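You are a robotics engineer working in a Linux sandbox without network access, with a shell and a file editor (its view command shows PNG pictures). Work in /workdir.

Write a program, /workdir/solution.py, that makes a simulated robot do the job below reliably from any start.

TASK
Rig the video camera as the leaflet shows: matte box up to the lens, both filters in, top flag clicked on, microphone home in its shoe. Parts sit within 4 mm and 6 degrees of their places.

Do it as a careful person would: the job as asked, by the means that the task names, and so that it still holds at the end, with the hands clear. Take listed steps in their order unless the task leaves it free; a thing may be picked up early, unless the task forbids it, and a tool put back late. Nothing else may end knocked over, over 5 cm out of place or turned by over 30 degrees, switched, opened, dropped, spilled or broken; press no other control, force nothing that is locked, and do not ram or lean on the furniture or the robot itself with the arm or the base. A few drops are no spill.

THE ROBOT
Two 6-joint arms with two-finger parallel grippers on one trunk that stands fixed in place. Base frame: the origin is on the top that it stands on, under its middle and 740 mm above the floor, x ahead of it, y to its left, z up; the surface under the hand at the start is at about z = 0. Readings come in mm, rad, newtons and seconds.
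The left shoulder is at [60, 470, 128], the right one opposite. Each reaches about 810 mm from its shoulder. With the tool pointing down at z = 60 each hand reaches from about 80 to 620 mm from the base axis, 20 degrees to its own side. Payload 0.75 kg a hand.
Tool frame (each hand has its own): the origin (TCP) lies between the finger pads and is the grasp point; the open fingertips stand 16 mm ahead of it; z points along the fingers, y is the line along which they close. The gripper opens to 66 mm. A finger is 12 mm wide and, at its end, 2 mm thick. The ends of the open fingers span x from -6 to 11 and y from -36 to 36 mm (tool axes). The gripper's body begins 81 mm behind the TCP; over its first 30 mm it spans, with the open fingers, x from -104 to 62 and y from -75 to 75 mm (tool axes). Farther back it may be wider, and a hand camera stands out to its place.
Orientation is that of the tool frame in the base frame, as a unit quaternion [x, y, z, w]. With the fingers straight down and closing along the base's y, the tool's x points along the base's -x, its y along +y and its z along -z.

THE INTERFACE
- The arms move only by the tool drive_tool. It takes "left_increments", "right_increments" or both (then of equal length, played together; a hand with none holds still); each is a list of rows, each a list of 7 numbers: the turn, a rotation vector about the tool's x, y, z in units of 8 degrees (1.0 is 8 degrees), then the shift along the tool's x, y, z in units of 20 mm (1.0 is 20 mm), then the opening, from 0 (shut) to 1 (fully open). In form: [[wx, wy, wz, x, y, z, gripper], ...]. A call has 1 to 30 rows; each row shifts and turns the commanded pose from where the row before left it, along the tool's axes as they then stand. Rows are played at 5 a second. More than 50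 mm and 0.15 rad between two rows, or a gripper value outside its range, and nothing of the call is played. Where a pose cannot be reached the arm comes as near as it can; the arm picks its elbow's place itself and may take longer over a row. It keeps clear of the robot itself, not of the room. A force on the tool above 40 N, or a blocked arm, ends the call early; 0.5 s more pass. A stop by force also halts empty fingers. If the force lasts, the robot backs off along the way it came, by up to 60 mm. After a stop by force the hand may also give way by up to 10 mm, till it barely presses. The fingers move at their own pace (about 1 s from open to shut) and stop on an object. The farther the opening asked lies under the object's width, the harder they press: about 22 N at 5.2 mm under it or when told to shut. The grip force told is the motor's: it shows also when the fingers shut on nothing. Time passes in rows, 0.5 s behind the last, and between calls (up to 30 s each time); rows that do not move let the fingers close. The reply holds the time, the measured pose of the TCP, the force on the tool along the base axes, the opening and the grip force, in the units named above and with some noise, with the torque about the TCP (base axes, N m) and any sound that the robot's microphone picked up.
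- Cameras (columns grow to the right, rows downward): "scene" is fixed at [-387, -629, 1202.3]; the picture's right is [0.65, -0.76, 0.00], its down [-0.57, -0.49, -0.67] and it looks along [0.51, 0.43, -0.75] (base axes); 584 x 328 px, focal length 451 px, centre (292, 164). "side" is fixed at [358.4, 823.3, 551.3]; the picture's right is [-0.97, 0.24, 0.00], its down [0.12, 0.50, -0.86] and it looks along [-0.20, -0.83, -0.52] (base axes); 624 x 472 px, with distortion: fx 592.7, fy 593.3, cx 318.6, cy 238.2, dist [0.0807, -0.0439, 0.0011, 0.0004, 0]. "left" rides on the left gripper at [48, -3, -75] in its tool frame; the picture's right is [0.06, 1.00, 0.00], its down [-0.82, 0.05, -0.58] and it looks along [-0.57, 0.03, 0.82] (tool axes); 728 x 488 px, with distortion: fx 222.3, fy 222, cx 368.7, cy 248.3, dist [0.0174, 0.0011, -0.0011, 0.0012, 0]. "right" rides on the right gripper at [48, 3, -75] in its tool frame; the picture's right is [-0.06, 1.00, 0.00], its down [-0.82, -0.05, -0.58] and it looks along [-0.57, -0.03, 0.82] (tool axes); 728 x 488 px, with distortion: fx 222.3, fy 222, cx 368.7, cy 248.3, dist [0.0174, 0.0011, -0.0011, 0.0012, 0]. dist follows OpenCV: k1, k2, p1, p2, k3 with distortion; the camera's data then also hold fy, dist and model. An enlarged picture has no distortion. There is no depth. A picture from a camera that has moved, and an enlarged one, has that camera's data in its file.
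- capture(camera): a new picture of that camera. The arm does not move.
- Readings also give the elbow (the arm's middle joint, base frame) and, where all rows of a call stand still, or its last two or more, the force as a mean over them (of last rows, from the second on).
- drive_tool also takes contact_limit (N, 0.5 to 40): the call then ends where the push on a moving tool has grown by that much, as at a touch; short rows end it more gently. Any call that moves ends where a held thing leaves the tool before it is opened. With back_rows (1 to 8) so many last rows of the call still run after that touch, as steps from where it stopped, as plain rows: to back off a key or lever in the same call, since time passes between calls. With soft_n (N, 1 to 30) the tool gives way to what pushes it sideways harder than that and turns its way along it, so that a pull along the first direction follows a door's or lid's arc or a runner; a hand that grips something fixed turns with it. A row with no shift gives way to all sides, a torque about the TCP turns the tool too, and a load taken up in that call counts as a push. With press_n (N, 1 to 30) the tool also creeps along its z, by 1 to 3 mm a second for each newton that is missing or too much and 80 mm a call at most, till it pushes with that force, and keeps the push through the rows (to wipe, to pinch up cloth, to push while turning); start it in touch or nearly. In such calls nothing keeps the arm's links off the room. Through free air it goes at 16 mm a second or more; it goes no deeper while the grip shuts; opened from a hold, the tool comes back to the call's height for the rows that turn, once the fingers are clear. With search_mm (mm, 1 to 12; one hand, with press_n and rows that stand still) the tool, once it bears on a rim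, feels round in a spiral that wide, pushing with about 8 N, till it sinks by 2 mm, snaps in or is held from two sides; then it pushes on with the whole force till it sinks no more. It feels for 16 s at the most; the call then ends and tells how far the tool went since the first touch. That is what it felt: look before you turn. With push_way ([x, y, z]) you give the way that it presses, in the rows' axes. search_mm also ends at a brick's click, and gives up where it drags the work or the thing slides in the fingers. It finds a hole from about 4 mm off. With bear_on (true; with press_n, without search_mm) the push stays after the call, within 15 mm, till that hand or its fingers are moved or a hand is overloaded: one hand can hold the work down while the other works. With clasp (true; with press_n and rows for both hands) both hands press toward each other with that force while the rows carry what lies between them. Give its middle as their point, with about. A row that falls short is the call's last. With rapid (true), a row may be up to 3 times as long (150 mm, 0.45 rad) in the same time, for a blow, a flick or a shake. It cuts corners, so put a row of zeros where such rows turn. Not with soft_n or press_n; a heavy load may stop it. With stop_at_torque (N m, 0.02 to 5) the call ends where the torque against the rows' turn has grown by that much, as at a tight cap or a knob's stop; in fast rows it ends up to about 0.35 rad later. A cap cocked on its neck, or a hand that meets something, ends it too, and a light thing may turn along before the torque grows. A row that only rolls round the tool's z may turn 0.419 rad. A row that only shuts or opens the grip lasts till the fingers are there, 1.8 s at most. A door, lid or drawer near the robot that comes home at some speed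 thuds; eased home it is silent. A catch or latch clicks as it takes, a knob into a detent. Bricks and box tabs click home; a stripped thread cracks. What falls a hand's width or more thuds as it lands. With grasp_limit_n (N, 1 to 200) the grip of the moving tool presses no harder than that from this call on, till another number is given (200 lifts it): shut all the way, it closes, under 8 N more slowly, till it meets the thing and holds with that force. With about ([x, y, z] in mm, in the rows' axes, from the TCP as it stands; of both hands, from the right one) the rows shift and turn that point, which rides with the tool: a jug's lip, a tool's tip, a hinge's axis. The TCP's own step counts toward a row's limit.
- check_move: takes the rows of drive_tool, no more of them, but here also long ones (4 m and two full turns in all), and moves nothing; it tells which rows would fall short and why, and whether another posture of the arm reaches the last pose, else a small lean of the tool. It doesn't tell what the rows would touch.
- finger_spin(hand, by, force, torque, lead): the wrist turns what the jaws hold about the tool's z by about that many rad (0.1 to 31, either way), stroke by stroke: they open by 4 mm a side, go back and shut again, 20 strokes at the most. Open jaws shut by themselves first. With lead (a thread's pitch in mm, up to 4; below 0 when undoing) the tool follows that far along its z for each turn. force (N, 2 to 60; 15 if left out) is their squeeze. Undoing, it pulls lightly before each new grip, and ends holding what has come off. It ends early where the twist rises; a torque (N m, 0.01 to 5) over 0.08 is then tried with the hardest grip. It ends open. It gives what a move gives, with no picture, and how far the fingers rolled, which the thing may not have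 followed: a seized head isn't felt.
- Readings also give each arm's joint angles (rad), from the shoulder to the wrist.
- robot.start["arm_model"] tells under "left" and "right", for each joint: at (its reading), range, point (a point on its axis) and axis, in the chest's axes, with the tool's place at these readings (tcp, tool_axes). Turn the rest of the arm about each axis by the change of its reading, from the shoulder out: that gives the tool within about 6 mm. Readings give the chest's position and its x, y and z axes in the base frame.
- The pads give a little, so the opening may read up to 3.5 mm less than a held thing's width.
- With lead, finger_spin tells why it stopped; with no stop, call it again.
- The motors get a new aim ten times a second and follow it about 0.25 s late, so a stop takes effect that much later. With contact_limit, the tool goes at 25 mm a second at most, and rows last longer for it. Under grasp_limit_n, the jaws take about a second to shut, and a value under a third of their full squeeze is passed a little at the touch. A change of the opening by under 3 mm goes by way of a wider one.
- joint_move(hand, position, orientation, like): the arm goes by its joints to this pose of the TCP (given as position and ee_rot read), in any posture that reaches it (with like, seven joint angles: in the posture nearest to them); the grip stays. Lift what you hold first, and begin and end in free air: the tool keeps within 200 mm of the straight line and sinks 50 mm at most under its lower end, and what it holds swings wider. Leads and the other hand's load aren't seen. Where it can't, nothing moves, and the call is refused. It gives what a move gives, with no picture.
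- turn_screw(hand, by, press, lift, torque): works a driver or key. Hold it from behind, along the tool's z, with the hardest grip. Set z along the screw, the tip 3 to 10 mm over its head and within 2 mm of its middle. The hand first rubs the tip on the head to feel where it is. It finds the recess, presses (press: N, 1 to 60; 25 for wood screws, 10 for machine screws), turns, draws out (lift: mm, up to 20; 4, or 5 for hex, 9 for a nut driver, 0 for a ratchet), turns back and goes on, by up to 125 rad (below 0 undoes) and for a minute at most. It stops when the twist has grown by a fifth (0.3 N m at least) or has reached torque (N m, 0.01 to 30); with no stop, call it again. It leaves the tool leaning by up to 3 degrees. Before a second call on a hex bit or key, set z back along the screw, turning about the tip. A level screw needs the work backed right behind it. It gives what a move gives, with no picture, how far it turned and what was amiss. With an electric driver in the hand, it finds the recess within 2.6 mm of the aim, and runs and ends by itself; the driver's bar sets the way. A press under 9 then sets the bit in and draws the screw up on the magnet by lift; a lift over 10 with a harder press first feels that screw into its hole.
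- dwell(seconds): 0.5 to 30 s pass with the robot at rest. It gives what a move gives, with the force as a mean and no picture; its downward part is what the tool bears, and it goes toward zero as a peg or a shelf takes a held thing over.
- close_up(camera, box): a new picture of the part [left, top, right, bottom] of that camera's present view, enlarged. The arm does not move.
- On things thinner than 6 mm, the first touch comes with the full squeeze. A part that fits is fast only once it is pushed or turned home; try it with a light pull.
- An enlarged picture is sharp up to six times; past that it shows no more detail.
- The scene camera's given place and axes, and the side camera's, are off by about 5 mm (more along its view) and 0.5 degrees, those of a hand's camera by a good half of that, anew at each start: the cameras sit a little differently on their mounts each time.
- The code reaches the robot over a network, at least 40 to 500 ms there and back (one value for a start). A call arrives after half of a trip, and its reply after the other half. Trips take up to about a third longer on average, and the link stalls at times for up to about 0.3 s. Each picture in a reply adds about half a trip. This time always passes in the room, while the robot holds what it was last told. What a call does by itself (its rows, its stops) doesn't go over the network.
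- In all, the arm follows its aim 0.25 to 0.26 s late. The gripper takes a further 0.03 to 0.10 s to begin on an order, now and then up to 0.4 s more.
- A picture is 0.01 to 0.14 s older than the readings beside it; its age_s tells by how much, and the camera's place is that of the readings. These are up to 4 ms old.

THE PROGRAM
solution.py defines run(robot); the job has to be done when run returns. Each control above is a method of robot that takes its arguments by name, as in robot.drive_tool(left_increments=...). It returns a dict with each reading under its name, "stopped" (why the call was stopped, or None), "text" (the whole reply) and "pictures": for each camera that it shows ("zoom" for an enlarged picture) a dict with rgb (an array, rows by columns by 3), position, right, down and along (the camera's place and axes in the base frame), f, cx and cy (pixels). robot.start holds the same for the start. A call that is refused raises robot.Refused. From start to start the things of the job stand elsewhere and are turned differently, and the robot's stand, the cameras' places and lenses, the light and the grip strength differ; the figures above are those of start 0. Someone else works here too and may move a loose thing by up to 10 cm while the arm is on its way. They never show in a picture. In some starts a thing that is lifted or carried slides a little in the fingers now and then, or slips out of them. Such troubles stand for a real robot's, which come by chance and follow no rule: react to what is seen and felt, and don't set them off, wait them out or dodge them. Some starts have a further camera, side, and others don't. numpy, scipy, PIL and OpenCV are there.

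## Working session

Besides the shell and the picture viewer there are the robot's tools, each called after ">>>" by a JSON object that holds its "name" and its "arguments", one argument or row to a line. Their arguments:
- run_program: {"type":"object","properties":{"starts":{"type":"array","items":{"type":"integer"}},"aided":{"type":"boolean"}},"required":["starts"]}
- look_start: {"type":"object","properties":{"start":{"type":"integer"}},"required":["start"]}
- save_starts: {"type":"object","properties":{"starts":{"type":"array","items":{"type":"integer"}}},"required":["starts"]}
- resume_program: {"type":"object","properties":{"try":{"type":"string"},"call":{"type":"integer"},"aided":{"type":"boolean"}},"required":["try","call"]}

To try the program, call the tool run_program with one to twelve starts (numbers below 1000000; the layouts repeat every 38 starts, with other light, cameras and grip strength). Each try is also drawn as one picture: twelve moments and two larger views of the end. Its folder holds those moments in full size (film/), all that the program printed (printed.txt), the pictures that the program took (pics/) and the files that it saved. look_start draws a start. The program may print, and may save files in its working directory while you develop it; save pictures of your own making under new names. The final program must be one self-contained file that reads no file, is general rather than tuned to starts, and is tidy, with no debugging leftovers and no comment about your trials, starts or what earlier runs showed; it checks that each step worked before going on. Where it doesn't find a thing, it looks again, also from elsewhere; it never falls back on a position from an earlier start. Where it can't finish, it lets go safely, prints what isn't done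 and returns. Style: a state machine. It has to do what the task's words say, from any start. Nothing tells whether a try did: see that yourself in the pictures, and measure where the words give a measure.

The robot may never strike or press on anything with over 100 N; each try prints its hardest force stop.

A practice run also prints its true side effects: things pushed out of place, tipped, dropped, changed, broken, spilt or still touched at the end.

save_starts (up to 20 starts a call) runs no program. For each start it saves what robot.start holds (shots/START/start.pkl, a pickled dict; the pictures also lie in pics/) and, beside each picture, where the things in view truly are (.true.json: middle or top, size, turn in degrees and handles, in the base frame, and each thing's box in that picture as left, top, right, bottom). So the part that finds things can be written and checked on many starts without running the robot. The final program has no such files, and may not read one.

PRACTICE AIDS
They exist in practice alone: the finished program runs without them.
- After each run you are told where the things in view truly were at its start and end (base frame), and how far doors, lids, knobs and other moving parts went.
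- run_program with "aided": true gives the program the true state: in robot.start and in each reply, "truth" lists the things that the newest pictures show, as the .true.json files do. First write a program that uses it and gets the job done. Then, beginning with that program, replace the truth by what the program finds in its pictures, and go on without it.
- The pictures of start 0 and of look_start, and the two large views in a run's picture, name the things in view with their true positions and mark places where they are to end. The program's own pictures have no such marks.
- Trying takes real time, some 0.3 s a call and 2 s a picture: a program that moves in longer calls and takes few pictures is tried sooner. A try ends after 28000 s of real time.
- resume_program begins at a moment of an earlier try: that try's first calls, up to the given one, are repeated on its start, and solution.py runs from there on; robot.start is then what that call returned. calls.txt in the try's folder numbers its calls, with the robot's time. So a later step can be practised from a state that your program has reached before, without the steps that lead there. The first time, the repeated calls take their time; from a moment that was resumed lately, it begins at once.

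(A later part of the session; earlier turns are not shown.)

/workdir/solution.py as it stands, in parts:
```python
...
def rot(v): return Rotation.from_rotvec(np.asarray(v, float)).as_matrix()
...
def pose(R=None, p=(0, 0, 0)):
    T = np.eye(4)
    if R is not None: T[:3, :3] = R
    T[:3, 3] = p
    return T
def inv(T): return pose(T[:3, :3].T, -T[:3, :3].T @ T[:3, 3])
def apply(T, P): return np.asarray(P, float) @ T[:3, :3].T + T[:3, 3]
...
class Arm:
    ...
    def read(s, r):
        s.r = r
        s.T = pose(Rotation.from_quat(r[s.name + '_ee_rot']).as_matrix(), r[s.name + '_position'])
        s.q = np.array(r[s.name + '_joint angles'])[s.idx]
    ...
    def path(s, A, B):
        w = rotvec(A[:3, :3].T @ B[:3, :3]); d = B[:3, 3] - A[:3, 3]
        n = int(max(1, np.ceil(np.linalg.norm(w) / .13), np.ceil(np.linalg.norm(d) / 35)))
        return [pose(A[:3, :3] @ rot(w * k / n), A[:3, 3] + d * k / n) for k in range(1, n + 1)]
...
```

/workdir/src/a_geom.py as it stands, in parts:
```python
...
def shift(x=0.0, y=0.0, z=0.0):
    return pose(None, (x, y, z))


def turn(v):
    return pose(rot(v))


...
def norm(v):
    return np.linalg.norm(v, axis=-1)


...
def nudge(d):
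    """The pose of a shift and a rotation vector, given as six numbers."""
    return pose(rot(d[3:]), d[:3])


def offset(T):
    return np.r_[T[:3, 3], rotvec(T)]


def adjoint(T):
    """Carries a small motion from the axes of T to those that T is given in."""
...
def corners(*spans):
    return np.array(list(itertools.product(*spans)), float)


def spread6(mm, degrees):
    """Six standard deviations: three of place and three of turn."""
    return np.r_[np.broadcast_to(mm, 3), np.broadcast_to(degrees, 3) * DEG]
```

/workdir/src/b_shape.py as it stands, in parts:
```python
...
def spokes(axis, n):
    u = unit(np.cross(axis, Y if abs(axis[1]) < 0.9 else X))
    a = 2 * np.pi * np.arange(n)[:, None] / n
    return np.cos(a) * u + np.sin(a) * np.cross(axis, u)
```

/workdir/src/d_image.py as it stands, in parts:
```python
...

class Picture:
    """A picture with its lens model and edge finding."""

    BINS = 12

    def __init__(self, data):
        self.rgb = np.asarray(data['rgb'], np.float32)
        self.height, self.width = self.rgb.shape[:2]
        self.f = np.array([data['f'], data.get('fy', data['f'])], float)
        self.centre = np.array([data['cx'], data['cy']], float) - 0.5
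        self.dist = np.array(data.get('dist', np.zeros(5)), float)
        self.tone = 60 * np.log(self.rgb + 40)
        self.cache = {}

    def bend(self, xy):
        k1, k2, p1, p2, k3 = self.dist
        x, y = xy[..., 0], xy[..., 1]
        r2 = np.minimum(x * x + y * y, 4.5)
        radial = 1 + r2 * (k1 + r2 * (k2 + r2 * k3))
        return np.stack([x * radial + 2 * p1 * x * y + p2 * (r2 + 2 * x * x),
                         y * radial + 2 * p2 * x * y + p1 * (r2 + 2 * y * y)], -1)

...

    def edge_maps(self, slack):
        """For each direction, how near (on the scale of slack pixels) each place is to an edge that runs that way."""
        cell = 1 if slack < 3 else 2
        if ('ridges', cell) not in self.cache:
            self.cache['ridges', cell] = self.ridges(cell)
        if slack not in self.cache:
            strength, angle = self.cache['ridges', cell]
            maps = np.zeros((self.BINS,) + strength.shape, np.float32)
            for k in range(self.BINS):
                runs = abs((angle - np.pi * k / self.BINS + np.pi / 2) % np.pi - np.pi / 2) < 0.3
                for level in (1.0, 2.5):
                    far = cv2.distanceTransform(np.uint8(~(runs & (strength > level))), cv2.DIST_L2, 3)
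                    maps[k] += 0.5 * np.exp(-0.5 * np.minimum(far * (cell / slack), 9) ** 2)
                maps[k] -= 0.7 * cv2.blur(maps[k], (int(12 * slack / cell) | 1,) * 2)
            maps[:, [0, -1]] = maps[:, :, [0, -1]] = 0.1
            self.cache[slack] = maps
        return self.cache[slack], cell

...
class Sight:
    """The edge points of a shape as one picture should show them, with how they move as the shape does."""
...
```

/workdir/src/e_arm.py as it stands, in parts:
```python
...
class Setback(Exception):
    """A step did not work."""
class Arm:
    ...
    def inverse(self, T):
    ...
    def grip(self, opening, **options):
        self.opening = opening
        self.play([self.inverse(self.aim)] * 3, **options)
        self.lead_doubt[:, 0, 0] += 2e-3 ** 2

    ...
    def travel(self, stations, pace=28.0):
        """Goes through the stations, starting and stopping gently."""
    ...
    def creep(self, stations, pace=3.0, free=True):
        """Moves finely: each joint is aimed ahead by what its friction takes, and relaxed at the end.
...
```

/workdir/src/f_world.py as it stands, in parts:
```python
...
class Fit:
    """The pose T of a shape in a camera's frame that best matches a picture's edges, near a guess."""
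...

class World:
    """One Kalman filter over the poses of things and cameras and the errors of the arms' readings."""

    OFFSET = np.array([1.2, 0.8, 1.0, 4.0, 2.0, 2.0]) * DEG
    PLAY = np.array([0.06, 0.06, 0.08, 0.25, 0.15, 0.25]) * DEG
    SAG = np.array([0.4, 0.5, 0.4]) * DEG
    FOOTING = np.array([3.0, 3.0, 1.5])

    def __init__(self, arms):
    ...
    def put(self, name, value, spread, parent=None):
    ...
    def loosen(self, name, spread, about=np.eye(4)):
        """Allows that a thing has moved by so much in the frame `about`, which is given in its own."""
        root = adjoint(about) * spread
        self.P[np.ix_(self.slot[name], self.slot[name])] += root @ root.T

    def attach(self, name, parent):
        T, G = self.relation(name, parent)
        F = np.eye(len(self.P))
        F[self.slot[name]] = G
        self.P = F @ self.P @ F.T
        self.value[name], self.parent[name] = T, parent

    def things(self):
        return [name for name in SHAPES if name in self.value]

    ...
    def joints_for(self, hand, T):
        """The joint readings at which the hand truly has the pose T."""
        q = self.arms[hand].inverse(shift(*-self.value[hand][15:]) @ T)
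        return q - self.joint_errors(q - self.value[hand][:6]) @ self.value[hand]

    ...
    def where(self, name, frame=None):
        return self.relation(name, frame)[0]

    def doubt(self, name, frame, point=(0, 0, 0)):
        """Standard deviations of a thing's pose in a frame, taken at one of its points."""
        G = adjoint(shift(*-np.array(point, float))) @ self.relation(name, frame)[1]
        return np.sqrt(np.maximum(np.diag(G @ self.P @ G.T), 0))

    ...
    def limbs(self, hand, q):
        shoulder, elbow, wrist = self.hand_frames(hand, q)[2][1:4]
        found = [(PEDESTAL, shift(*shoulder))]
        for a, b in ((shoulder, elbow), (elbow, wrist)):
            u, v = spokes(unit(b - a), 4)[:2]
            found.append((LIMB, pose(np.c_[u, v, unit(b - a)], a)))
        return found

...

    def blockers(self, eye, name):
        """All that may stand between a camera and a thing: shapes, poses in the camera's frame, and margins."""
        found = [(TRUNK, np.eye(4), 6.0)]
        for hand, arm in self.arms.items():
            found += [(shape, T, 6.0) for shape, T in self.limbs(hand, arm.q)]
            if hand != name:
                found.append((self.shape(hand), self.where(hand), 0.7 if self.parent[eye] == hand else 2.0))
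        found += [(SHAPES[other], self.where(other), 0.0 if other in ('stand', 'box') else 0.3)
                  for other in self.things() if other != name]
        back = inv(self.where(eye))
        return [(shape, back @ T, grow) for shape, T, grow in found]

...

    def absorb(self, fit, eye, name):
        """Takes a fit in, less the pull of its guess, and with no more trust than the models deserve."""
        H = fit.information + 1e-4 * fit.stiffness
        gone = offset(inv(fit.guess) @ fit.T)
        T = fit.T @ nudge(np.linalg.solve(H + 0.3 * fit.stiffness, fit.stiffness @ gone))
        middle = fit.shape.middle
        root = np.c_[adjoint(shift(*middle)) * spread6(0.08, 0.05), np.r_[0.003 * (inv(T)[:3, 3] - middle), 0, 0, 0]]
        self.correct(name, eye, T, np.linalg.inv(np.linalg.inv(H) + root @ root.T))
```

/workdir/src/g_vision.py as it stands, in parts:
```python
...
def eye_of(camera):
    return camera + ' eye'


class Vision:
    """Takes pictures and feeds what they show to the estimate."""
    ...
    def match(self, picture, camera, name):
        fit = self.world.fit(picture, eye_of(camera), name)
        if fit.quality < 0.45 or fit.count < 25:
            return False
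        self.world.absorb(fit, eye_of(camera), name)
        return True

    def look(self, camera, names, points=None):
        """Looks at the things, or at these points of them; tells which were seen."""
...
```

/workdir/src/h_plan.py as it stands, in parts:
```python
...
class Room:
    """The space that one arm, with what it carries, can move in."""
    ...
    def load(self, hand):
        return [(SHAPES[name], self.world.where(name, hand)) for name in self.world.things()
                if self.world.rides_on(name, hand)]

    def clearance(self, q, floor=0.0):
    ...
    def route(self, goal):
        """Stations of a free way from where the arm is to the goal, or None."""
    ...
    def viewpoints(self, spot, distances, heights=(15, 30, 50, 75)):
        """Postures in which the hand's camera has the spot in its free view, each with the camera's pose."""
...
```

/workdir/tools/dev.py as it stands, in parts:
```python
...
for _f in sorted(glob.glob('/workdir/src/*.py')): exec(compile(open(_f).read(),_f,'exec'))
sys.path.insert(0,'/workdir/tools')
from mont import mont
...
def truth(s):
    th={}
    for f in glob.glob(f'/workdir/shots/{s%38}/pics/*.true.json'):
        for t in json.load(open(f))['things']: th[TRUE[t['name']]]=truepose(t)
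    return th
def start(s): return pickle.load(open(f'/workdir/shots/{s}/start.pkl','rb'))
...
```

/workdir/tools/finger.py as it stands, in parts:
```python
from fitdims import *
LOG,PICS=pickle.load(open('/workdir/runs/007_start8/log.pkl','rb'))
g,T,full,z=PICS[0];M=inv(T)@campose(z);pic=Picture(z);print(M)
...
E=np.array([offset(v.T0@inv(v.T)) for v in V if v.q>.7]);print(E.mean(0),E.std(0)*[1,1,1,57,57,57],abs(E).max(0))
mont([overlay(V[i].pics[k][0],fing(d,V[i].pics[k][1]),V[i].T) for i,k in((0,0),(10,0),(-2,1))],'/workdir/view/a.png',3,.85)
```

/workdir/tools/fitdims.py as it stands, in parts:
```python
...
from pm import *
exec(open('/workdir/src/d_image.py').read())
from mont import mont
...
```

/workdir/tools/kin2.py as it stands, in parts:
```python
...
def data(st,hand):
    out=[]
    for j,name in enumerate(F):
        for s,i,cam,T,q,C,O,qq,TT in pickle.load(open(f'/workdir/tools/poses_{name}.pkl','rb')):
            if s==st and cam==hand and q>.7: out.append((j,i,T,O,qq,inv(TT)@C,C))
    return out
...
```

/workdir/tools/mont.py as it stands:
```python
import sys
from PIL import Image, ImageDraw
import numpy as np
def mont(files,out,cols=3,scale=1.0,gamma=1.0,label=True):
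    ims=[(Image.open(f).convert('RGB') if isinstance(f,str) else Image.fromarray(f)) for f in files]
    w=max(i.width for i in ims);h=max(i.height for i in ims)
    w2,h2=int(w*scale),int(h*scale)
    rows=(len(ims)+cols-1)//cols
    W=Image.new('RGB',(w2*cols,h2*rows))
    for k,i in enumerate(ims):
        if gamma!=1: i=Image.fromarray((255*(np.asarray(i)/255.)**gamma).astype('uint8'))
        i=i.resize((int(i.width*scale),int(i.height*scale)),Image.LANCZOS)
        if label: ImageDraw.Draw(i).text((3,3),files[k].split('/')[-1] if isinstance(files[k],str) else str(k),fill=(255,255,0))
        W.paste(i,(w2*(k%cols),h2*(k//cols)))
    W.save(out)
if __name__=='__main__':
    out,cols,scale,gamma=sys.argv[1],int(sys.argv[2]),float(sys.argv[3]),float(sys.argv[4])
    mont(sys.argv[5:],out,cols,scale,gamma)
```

```bash
cd /workdir; cat > src/j_hands.py <<'E'
# ------------------------------------------------------------------- parts

TIP = np.array([3.5, 0, 15])


def holds(tip, closing, leans):
    """Tool poses from above with the fingertips at `tip`, leaning about the line along which they close."""
    frames = [rot(lean * DEG * closing) @ np.c_[np.cross(Z, side * closing), side * closing, -Z]
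              for lean in leans for side in (1, -1)]
    return [pose(R, tip - R @ TIP) for R in frames]


class Part:
    """How a part is held, and along which of its axes and how far it slides into its place."""

    def __init__(self, width, opening, grips, way, slide, lift, nose):
        self.width, self.opening, self.grips = width, opening, grips
        self.way, self.slide, self.lift, self.nose = way, slide, lift, np.array(nose, float)


LEANS = range(-56, 57, 4)
PARTS = {'box': Part(55.8, 66, holds((0, 0, 131.5), X, LEANS), -X, 65.6, 40, [(-27.8, -30, 15.75), (-27.8, 30, 15.75)]),
         'red': Part(26, 42, holds((0, -21, 90), Y, LEANS), -Z, 81.5, 40, [(0, -37, 0), (0, 37, 0)]),
         'blue': Part(26, 42, holds((0, 21, 90), Y, LEANS), -Z, 81.5, 40, [(0, -37, 0), (0, 37, 0)]),
         'flag': Part(41.8, 58, holds((-26.6, 0, 4), Y, LEANS), -Z, 8, 40, [(-26.6, -12, 0), (-26.6, 12, 0)]),
         'mic': Part(23.1, 46, holds((-9, 0, 20), Y, LEANS), X, 29.9, 40, [(17.3, -9.8, 1.7), (17.3, 9.8, 1.7)])}


class Hands:
    """Motions of the two hands, guided by the estimate."""

    def __init__(self, world, vision):
        self.world, self.vision, self.arms = world, vision, world.arms

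    def goto(self, hand, q, **room):
        stations = Room(self.world, hand, **room).route(q)
        if stations is None:
            raise Setback(f'no free way for the {hand} arm')
        self.arms[hand].travel(stations)

    def rest_posture(self, hand):
        arm = self.arms[hand]
        inward = -0.35 * np.sign(arm.shoulder[1])
        return arm.inverse(shift(*arm.shoulder) @ turn(inward * Z) @ pose(rot(np.pi * Y), (200, 0, 170)))

    def park(self, hand):
        if abs(self.arms[hand].q - self.rest_posture(hand)).max() > 0.05:
            self.goto(hand, self.rest_posture(hand))

    def stations(self, hand, poses):
        found, A = [], self.world.where(hand)
        for B in poses:
            step = offset(inv(A) @ B)
            n = int(max(norm(step[:3]) / 10, norm(step[3:]) / 0.08)) + 1
            found += [self.world.joints_for(hand, A @ nudge(step * k / n)) for k in range(1, n + 1)]
            A = B
        return found

    def glide(self, hand, *poses, pace=4.0, free=True):
        """Moves the hand along straight lines through the poses."""
        return self.arms[hand].creep(self.stations(hand, poses), pace, free)

    def home(self, name, out=0.0):
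        """A part's place on the rig, or so far short of it."""
        host, place = PLACES[name]
        return self.world.where(host) @ place @ shift(*(-out * PARTS[name].way))

    def choose_grip(self, name):
        part, world, choices = PARTS[name], self.world, []
        for hand, arm in self.arms.items():
            room = Room(world, hand, part.opening, [name], alone=True)
            for G in part.grips:
                poses = [world.where(name), self.home(name), shift(z=part.lift) @ world.where(name), self.home(name, part.slide + 8)]
                qs = [world.joints_for(hand, T @ G) for T in poses]
                leeway = min(arm.leeway(q) for q in qs)
                if leeway > 0:
                    clear = min(room.clearance(q, -10) for q in qs[:2])
                    choices.append((min(leeway, 0.25) + 0.05 * min(clear, 7) - 0.2 * np.arccos(-G[2, 2]), hand, G, leeway, clear))
        if not choices:
            raise Setback(f'the {TITLES[name]} is out of reach')
        return max(choices, key=lambda choice: choice[0])[1:]

    def watch(self, hand, name, T, reserved):
        """Brings a free hand to where its camera best shows how a part at T stands to its place."""
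        world, part, host = self.world, PARTS[name], PLACES[name][0]
        room = Room(world, hand, reserved=reserved)
        nose, across = apply(T, part.nose), T[:3, :3] @ spokes(part.way, 4)[:2].T
        ranked = []
        for q, C in room.viewpoints(nose.mean(0), (140, 190, 250)):
            ray = nose.mean(0) - C[:3, 3]
            lens = Lens(1.0 * 364 * norm(ray) / 70)
            error = 0
            for thing in (name, host):
                B = world.where(thing)
                sight = Sight(lens, SHAPES[thing], inv(C) @ B, world.blockers(C, thing, hand, absent=hand), most=150, spacing=14)
                J = sight.across @ adjoint(inv(B) @ shift(*nose.mean(0))) / sight.scale[:, None]
                H = J.T @ (J * sight.weight[:, None]) / (0.4 + 0.002 * norm(ray)) ** 2
                cov = np.linalg.inv(H + np.diag(spread6(2, 0.4) ** -2))[:3, :3] + np.outer(ray, ray) * 0.002 ** 2
                error += np.trace(across.T @ cov @ across) + 2 / (1 + len(sight))
            ranked.append((error, q))
        for error, q in sorted(ranked, key=lambda view: view[0]):
            stations = room.route(q) if room.clearance(q) > 20 else None
            if stations is not None:
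                self.arms[hand].travel(stations)
                return True
        return False
E
python3 - <<'E'
p='/workdir/src/d_image.py';s=open(p).read()
s=s.replace('''class Picture:
    """A picture with its lens model and edge finding."""

    BINS = 12

    def __init__(self, data):
        self.rgb = np.asarray(data['rgb'], np.float32)
        self.height, self.width = self.rgb.shape[:2]
        self.f = np.array([data['f'], data.get('fy', data['f'])], float)
        self.centre = np.array([data['cx'], data['cy']], float) - 0.5
        self.dist = np.array(data.get('dist', np.zeros(5)), float)
        self.tone = 60 * np.log(self.rgb + 40)
        self.cache = {}
''','''class Lens:
    """How a camera maps points to pixels."""

    def __init__(self, f, size=(600, 600), centre=(300, 300), dist=np.zeros(5)):
        self.width, self.height = size
        self.f, self.centre, self.dist = f * np.ones(2), np.array(centre, float), np.array(dist, float)
''')
s=s.replace('''    def edge_maps(self, slack):''','''
class Picture(Lens):
    """A picture with its edge finding."""

    BINS = 12

    def __init__(self, data):
        self.rgb = np.asarray(data['rgb'], np.float32)
        super().__init__([data['f'], data.get('fy', data['f'])], self.rgb.shape[1::-1],
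                         (data['cx'] - 0.5, data['cy'] - 0.5), data.get('dist', np.zeros(5)))
        self.tone = 60 * np.log(self.rgb + 40)
        self.cache = {}

    def edge_maps(self, slack):''')
open(p,'w').write(s)
p='/workdir/src/f_world.py';s=open(p).read()
a=s.index('    def blockers');b=s.index('    def absorb')
s=s[:a]+'''    def blockers(self, name, camera, absent=None):
        """All that may stand between a camera and a thing: shapes, poses and margins."""
        found = [(TRUNK, np.eye(4), 6.0)]
        for hand in sorted(set(self.arms) - {absent}):
            found += [(shape, T, 6.0) for shape, T in self.limbs(hand, self.arms[hand].q)]
            if hand != name:
                found.append((self.shape(hand), self.where(hand), 0.7 if camera == hand else 2.0))
        return found + [(SHAPES[other], self.where(other), 0.0 if other in ('stand', 'box') else 0.3)
                        for other in self.things() if other != name]

    def fit(self, picture, eye, name, extra=0.0):
        shape = self.shape(name)
        slack = adjoint(shift(*shape.middle)) * (spread6(0.5, 0.4) + extra)
        covariance = 2 * self.covariance(name, eye) + slack @ slack.T
        blockers = seen_from(self.where(eye), self.blockers(name, self.parent[eye]))
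        return Fit(picture, shape, self.where(name, eye), covariance, blockers)

'''+s[b:]
s=s.replace('''class World:''','''def seen_from(C, blockers):
    back = inv(C)
    return [(shape, back @ T, grow) for shape, T, grow in blockers]


class World:''')
open(p,'w').write(s)
p='/workdir/src/j_hands.py';s=open(p).read()
s=s.replace("Lens(1.0 * 364 * norm(ray) / 70)","Lens(5 * norm(ray))").replace("world.blockers(C, thing, hand, absent=hand)","seen_from(C, blockers[thing])")
s=s.replace("        ranked = []\n","        ranked, blockers = [], {thing: world.blockers(thing, hand, absent=hand) for thing in (name, host)}\n")
open(p,'w').write(s)
E
cat > exp/devwrap.py <<'E'

# ======== dev
import pickle, time
np.set_printoptions(suppress=True, precision=2, linewidth=200)
TRUE={'video camera':'rig','matte box':'box','red filter':'red','blue filter':'blue','top flag':'flag','orange microphone':'mic','filter stand':'stand','leaflet':'leaflet'}
def truepose(t): return pose(rot(Z*t['yaw']*DEG),[t['centre'][0],t['centre'][1],t['foot_top_z'][0]])
class Dev:
    calls=[];fits=[];lines=[];t=0;truth={}
def say(*a):
    Dev.lines.append(f'[{len(Dev.calls)} {Dev.t:.0f}s] '+' '.join(f'{x:.2f}' if isinstance(x,float) else str(x) for x in a))
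def six(d):
    if np.ndim(d)==2: d=offset(d)
    return '('+' '.join(f'{x:.1f}' for x in d[:3])+' | '+' '.join(f'{x/DEG:.1f}' for x in d[3:])+')'
def _strip(r):
    return {**r,'pictures':{k:{a:b for a,b in v.items() if a!='rgb'} for k,v in r['pictures'].items()}}
class Tap:
    def __init__(s,robot): s.r=robot;s.start=robot.start;s.Refused=robot.Refused
    def __getattr__(s,n):
        def f(**k):
            r=getattr(s.r,n)(**k);Dev.calls.append((n,k,_strip(r)));Dev.t=r.get('t',Dev.t)
            for t in r.get('truth') or []: Dev.truth[TRUE.get(t['name'])]=t
            extra=[l for l in r['text'].split('\n') if not l.startswith(('t:','left_','right_','chest'))]
            if n=='drive_tool' and (r['stopped'] or extra): say('REPLY',r['stopped'],extra)
            return r
        return f
_fit=World.fit
def _fit2(self,picture,eye,name,*a,**k):
    f=_fit(self,picture,eye,name,*a,**k)
    if f.count>=12:
        s=Sight(picture,f.shape,f.T,f.blockers);g=Sight(picture,f.shape,f.guess,f.blockers,most=300)
        Dev.fits.append(dict(call=getattr(picture,'call',len(Dev.calls)),eye=eye,name=name,T=f.T,guess=f.guess,q=f.quality,n=f.count,uv=np.float16(s.uv),guv=np.float16(g.uv),index=s.index))
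        m=shift(*f.shape.middle)
        say('  fit',eye[:-4],name,f'q{f.quality:.2f} n{f.count} s{f.surprise:.0f}',six(inv(f.guess@m)@f.T@m),'WIDE' if a or k else '')
    return f
World.fit=_fit2
_pinit=Picture.__init__
def _pinit2(self,data): _pinit(self,data);self.call=len(Dev.calls)
Picture.__init__=_pinit2
def wrap(main):
    def run(robot):
        import traceback
        t=time.process_time()
        try: main(Tap(robot))
        except Exception: say(traceback.format_exc());print(traceback.format_exc()[-600:])
        say('cpu',time.process_time()-t)
        open('log.txt','w').write('\n'.join(Dev.lines)+'\n');pickle.dump((_strip(robot.start),Dev.calls,Dev.fits),open('log.pkl','wb'))
    return run
E
cat > exp/e1.py <<'E'
def setup(robot):
    arms={h:Arm(robot,h) for h in OTHER};w=World(arms);v=Vision(robot,w);H=Hands(w,v)
    th={TRUE[t['name']]:truepose(t) for t in robot.start['truth']}
    th['rig']=th['rig']@shift(z=.75)
    for n in th:
        if n not in IN_STAND: w.put(n,th[n],spread6((5,5,.4),(.05,.05,3)))
    for n in IN_STAND: w.put(n,IN_STAND[n],spread6((.7,.7,.3),(.2,1.5,.7)),'stand')
    for c in('scene','left','right'):
        for n in('rig','stand','box','flag','mic'): v.match(v.lens[c],c,n)
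    for h in arms: H.park(h)
    for n in('rig','stand','box'): v.look('scene',[n])
    for h in arms: v.look(h,['rig'])
    return arms,w,v,H
def pick(H,name):
    w,v,part=H.world,H.vision,PARTS[name]
    hand,G,lee,clear=H.choose_grip(name);arm=H.arms[hand];say('grip',name,hand,G[:3,2],G[:3,0],lee,clear)
    H.park(OTHER[hand])
    arm.opening=part.opening
    H.goto(hand,w.joints_for(hand,shift(z=60)@w.where(name)@G))
    names=['stand',name] if name in IN_STAND else [name]
    w.loosen(names[0],spread6((3,3,0),(0,0,2)))
    if name not in v.look(hand,names): raise Setback('not seen')
    H.glide(hand,shift(z=22)@w.where(name)@G,pace=7);v.look(hand,names)
    for k in range(3):
        H.glide(hand,w.where(name)@G);v.look(hand,names)
        e=offset(inv(G)@w.where(hand,name));say('at grasp',six(e),arm.force)
        if norm(e[:3])<1.2: break
    arm.grip(0);say('gap',arm.gap)
    w.attach(name,hand);w.loosen(name,spread6(1.5,3),G);v.look(hand,[name]);say('in hand',six(inv(G)@w.where(hand,name)))
    H.glide(hand,shift(z=part.lift)@w.where(hand),free=False);w.loosen(name,spread6(1.5,3),G);v.look(hand,[name]);say('lifted',six(inv(G)@w.where(hand,name)),arm.gap,arm.force)
    return hand,G
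def err(H,name):
    n=shift(*PARTS[name].nose.mean(0));return offset(inv(H.home(name)@n)@H.world.where(name)@n)
def lookall(H,hand,name,cams):
    w,v,part=H.world,H.vision,PARTS[name];host=PLACES[name][0]
    for c in cams:
        P=apply(w.where(name),(part.nose[:,None]+corners(*[(-28,28)]*3)).reshape(-1,3))
        v.look(c,[name,host] if c==hand else [host,name],P if c!=hand or name!='box' else None)
        say(c,'err',six(err(H,name)),'sd',w.doubt(name,host,part.nose.mean(0))[:3])
def align(H,hand,name,G):
    w,v,part=H.world,H.vision,PARTS[name];arm=H.arms[hand]
    goal=lambda out,up=0:shift(z=up)@H.home(name,out)@w.where(hand,name)
    H.goto(hand,w.joints_for(hand,goal(part.slide+15,12*(name=='mic'))))
    w.loosen(name,spread6(.5,1),G);lookall(H,hand,name,[hand,'scene'])
    t=time.process_time();ok=H.watch(OTHER[hand],name,H.home(name,part.slide+4),[w.joints_for(hand,goal(0))]);say('watch',ok,time.process_time()-t,w.where(eye_of(OTHER[hand]),name)[:3,3])
    lookall(H,hand,name,[OTHER[hand]])
    for k in range(5):
        H.glide(hand,goal(part.slide+4,.4*(name=='mic')),pace=3);w.loosen(name,spread6(.05,.1),G);lookall(H,hand,name,[hand,OTHER[hand]])
        e=err(H,name)[:3]-.4*Z*(name=='mic')
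        if norm(e-part.way*(e@part.way))<.35: break
    return goal
def insert(H,hand,name,G,goal,outs):
    w,v,part=H.world,H.vision,PARTS[name];arm=H.arms[hand]
    for out in outs:
        H.glide(hand,goal(out,.3*(name=='mic')),pace=2,free=False);say('OUT',out,'force',arm.force,'by reading',six(err(H,name)),arm.heard)
        w.loosen(name,spread6(1,2),G);lookall(H,hand,name,[hand,OTHER[hand]]);say('in hand',six(inv(G)@w.where(hand,name)))
        if -err(H,name)[:3]@part.way>out+7: return False
    return True
def release(H,hand,name,G):
    w,v,part=H.world,H.vision,PARTS[name];arm=H.arms[hand]
    arm.grip(min(66,part.width+10));w.attach(name,PLACES[name][0]);w.loosen(name,spread6(1.5,1.5),shift(*SHAPES[name].middle))
    H.glide(hand,shift(z=45)@w.where(hand),pace=6,free=False);arm.opening=66;lookall(H,hand,name,[hand,OTHER[hand],'scene']);say('truth',Dev.truth.get(name))
def main(robot):
    arms,w,v,H=setup(robot)
    for name,outs in(('box',[62,55,40,20,0,-3]),('red',[78,70,40,0]),('blue',[78,70,40,0]),('flag',[5,0,-4,-8]),('mic',[25,12,0,-3])):
        hand,G=pick(H,name);goal=align(H,hand,name,G)
        if not insert(H,hand,name,G,goal,outs): print(name,'stuck');return
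        release(H,hand,name,G);print(name,six(err(H,name)))
run=wrap(main)
E
cat > tools/build.sh <<'E'
#!/bin/bash
# build.sh [dev files...]
cd /workdir; cat src/*.py "$@" > solution.py; python3 -m py_compile solution.py && wc -l solution.py
E
chmod +x tools/build.sh; tools/build.sh exp/devwrap.py exp/e1.py
cat > tools/ov.py <<'E'
# ov.py rundir cols scale call...
import sys,pickle,glob,numpy as np,cv2
sys.path.insert(0,'/workdir/tools')
from mont import mont
from PIL import Image
d=glob.glob('/workdir/runs/'+sys.argv[1])[0];S,calls,fits=pickle.load(open(d+'/log.pkl','rb'));ims=[];k=float(sys.argv[3])
for a in sys.argv[4:]:
    raw=a.endswith('r');c=int(a.rstrip('r'))
    f=glob.glob(f'{d}/pics/{c:03d}_*.png')
    if not f: print('no picture',c);continue
    im=np.uint8(255*(np.asarray(Image.open(f[0]).convert('RGB'))/255)**.6);im=cv2.resize(im,None,fx=k,fy=k,interpolation=cv2.INTER_AREA if k<1 else cv2.INTER_CUBIC)
    for x in fits:
        if x['call']==c and not raw:
            for u,v in (x['uv'].astype(float)+.5)*k-.5: im[min(int(round(v)),im.shape[0]-1),min(int(round(u)),im.shape[1]-1)]=(0,255,0) if x['q']>.45 else (255,0,255)
    cv2.putText(im,str(c),(20,14),0,.5,(255,255,0));ims.append(im)
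mont(ims,'/workdir/view/a.png',int(sys.argv[2]),1.0,label=False)
E
cat > /tmp/t5.py <<'E'
import sys;sys.path.insert(0,'/workdir/tools')
from dev import *
from types import SimpleNamespace as NS
for s in range(38):
    robot=NS(start=start(s));arms={h:Arm(robot,h) for h in OTHER};w=World(arms);H=Hands(w,None)
    for n,T in truth(s).items(): w.put(n,T,spread6(1,1))
    o=f'{s}'
    for n in PARTS:
        try: hand,G,lee,clear=H.choose_grip(n);o+=f' | {n} {hand[0]} {np.arcsin(G[2,0])/DEG:.0f} {lee:.2f} {clear:.0f}'
        except Setback: o+=f' | {n} NONE'
        w.put(n,PLACES[n][1],spread6(1,1),PLACES[n][0])
    print(o)
E
time python3 /tmp/t5.py
```

```text
1268 solution.py
0 | box r 0 0.56 1 | red l -8 0.33 7 | blue l -16 0.37 0 | flag r 0 0.16 4 | mic l 0 0.34 13
1 | box r 0 0.34 1 | red l 16 0.31 7 | blue l 24 0.29 -0 | flag r 0 0.35 4 | mic l 0 0.56 13
2 | box r 0 0.67 1 | red r -36 0.33 5 | blue r -52 0.26 5 | flag r 0 0.25 4 | mic l 0 0.35 13
3 | box r 0 0.66 1 | red l -44 0.25 5 | blue r -44 0.33 5 | flag r 0 0.40 4 | mic l -4 0.32 13
4 | box r 0 0.37 1 | red l 16 0.31 7 | blue l 24 0.29 -0 | flag r 0 0.32 4 | mic l 0 0.56 13
5 | box r 0 0.37 1 | red l 16 0.31 7 | blue l 24 0.29 -0 | flag r 0 0.35 4 | mic l 0 0.49 13
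6 | box r 0 0.34 1 | red l 16 0.31 7 | blue l 24 0.29 -0 | flag r 0 0.32 4 | mic l 0 0.56 7
7 | box r 0 0.37 1 | red l 16 0.31 7 | blue l 24 0.29 -0 | flag r 0 0.35 4 | mic l 0 0.49 13
8 | box r 0 0.37 1 | red l 16 0.31 7 | blue l 24 0.29 -0 | flag r 0 0.34 4 | mic l 4 0.48 9
9 | box r 0 0.34 1 | red l 16 0.31 7 | blue l 24 0.29 -0 | flag r 0 0.35 4 | mic l 0 0.56 13
10 | box r 0 0.64 1 | red l 40 0.12 4 | blue l -56 0.15 -2 | flag r 0 0.39 4 | mic l -4 0.32 13
11 | box r 0 0.56 1 | red l -8 0.33 7 | blue l -16 0.37 0 | flag r 0 0.35 4 | mic l -12 0.39 8
12 | box r 0 0.66 1 | red l -44 0.25 5 | blue l -52 0.27 -2 | flag r 0 0.47 4 | mic l -4 0.25 13
13 | box r 0 0.37 1 | red l 16 0.31 7 | blue l 24 0.29 -0 | flag r 0 0.35 4 | mic l 0 0.56 10
14 | box r 0 0.61 1 | red l -24 0.34 7 | blue l 28 0.28 -0 | flag r -4 0.59 4 | mic l 0 0.53 13
15 | box r 0 0.67 1 | red l -32 0.38 6 | blue l -36 0.30 -1 | flag r 0 0.26 4 | mic l 0 0.49 13
16 | box r 0 0.61 1 | red l -4 0.28 8 | blue l -8 0.34 1 | flag r 0 0.53 4 | mic l 0 0.28 13
17 | box r 0 0.66 1 | red l -32 0.38 6 | blue l -36 0.30 -1 | flag r 0 0.26 4 | mic l 16 0.25 12
18 | box r 0 0.65 1 | red l -28 0.38 6 | blue r -32 0.29 6 | flag r -12 0.40 3 | mic l 0 0.52 13
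19 | box r 0 0.63 1 | red l 36 0.25 6 | blue l -48 0.31 -2 | flag r 0 0.47 4 | mic l 0 0.32 13
20 | box r 0 0.38 1 | red l -44 0.25 5 | blue r -56 0.21 5 | flag r 0 0.58 4 | mic l -12 0.25 12
21 | box r -28 0.27 -1 | red l -24 0.34 7 | blue l 28 0.29 -0 | flag r 0 0.31 4 | mic l 0 0.32 13
22 | box r 0 0.37 1 | red l 16 0.31 7 | blue l 24 0.29 -0 | flag r 0 0.35 4 | mic l 0 0.56 13
23 | box r 0 0.25 1 | red l 16 0.31 7 | blue l 24 0.29 -0 | flag r 0 0.35 4 | mic l 0 0.56 9
24 | box r 0 0.37 1 | red l 16 0.31 7 | blue l 24 0.29 -0 | flag r 0 0.32 4 | mic l 0 0.48 13
25 | box r 0 0.34 1 | red l 16 0.31 7 | blue l 24 0.29 -0 | flag r 0 0.32 4 | mic l 0 0.56 13
26 | box r 0 0.37 1 | red l 16 0.31 7 | blue l 24 0.29 -0 | flag r 0 0.32 4 | mic l 0 0.49 13
27 | box r 0 0.64 1 | red l 36 0.25 6 | blue l -48 0.31 -2 | flag r 0 0.47 4 | mic l 0 0.33 13
28 | box r 0 0.39 1 | red l 36 0.25 6 | blue l -48 0.31 -2 | flag r 0 0.38 4 | mic l 0 0.36 13
29 | box r 0 0.37 1 | red l 16 0.31 7 | blue l 24 0.29 -0 | flag r 0 0.35 4 | mic l 0 0.55 13
30 | box r 0 0.47 1 | red l -32 0.38 6 | blue r -56 0.21 5 | flag r 0 0.59 4 | mic l 0 0.49 13
31 | box r 0 0.34 1 | red l 16 0.31 7 | blue l 24 0.29 -0 | flag r 0 0.33 4 | mic l 0 0.45 13
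32 | box r 0 0.27 1 | red l 36 0.24 6 | blue r -52 0.28 5 | flag r 0 0.59 4 | mic l 0 0.44 13
33 | box r 0 0.37 1 | red l 16 0.31 7 | blue l 24 0.29 -0 | flag r 0 0.26 4 | mic l 4 0.52 7
34 | box r 0 0.61 1 | red l -24 0.34 7 | blue l 28 0.28 -0 | flag r 0 0.53 4 | mic l 0 0.53 13
35 | box r 0 0.61 1 | red l -24 0.34 7 | blue l 28 0.28 -0 | flag r 0 0.53 4 | mic l 0 0.47 13
36 | box r 0 0.61 1 | red l -24 0.34 7 | blue l 28 0.28 -0 | flag r 0 0.33 4 | mic l 0 0.53 13
37 | box r 0 0.37 1 | red l 16 0.31 7 | blue l 24 0.29 -0 | flag r 0 0.35 4 | mic l 0 0.56 13
real	0m22.188s
user	0m22.052s
sys	0m0.100s
```

>>> {"name": "run_program", "arguments": {
  "starts": [6,14],
  "aided": true
}}

```text
start 6: the program ran to its end; ended at 270 s after 155 calls; force stops 0; side effects: blue filter is still touched; picture: runs/008_start6/film.png
truly, at the start (base frame, mm): matte box middle [170.0, -171.0, 75.0], turned -141.0 degrees; red filter middle [356.0, 344.0, 61.0], turned -121.0 degrees; blue filter middle [381.0, 386.0, 61.0], turned -121.0 degrees; orange microphone middle [177.0, 172.0, 22.0], turned -49.0 degrees; top flag middle [297.0, -382.0, 8.0], turned -170.0 degrees; video camera middle [318.0, 70.0, 88.0], turned -90.0 degrees; filter stand middle [368.0, 365.0, 15.0], turned -121.0 degrees; leaflet middle [555.0, 16.0, 133.0], turned -104.0 degrees
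truly, at the end (base frame, mm): matte box middle [319.0, -19.0, 97.0], turned -90.0 degrees; red filter middle [319.0, 1.0, 136.0], turned -90.0 degrees; blue filter middle [319.0, -11.0, 214.0], turned -90.0 degrees; orange microphone middle [177.0, 172.0, 22.0], turned -49.0 degrees; top flag middle [297.0, -382.0, 8.0], turned -170.0 degrees; video camera middle [318.0, 70.0, 88.0], turned -90.0 degrees; leaflet middle [555.0, 16.0, 133.0], turned -104.0 degrees; filter stand middle [369.0, 365.0, 15.0], turned -121.0 degrees
box (0.6 0.3 -0.1 | -0.0 -0.1 0.3)
red (-0.2 -0.6 0.8 | -0.3 0.3 -0.0)
blue stuck

start 14: the program ran to its end; ended at 230 s after 145 calls; force stops 0; side effects: blue filter is still touched; blue filter does not stay where it was left; picture: runs/008_start14/film.png
truly, at the start (base frame, mm): matte box middle [297.0, -215.0, 75.0], turned 114.0 degrees; red filter middle [359.0, 203.0, 61.0], turned -87.0 degrees; blue filter middle [357.0, 251.0, 61.0], turned -87.0 degrees; orange microphone middle [132.0, 203.0, 22.0], turned 27.0 degrees; top flag middle [86.0, -157.0, 8.0], turned -76.0 degrees; video camera middle [268.0, 20.0, 88.0], turned -90.0 degrees; filter stand middle [358.0, 227.0, 15.0], turned -87.0 degrees; leaflet middle [509.0, -142.0, 133.0], turned -82.0 degrees
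truly, at the end (base frame, mm): matte box middle [268.0, -71.0, 97.0], turned -90.0 degrees; red filter middle [269.0, -52.0, 136.0], turned -90.0 degrees; blue filter middle [268.0, -66.0, 214.0], turned -90.0 degrees; orange microphone middle [132.0, 203.0, 22.0], turned 27.0 degrees; top flag middle [86.0, -157.0, 8.0], turned -76.0 degrees; video camera middle [268.0, 20.0, 88.0], turned -90.0 degrees; leaflet middle [509.0, -142.0, 133.0], turned -82.0 degrees; filter stand middle [358.0, 227.0, 15.0], turned -87.0 degrees
box (0.8 0.0 -0.3 | -0.3 -0.1 0.1)
red (0.7 -0.3 0.1 | -0.5 -0.2 0.0)
blue stuck
```

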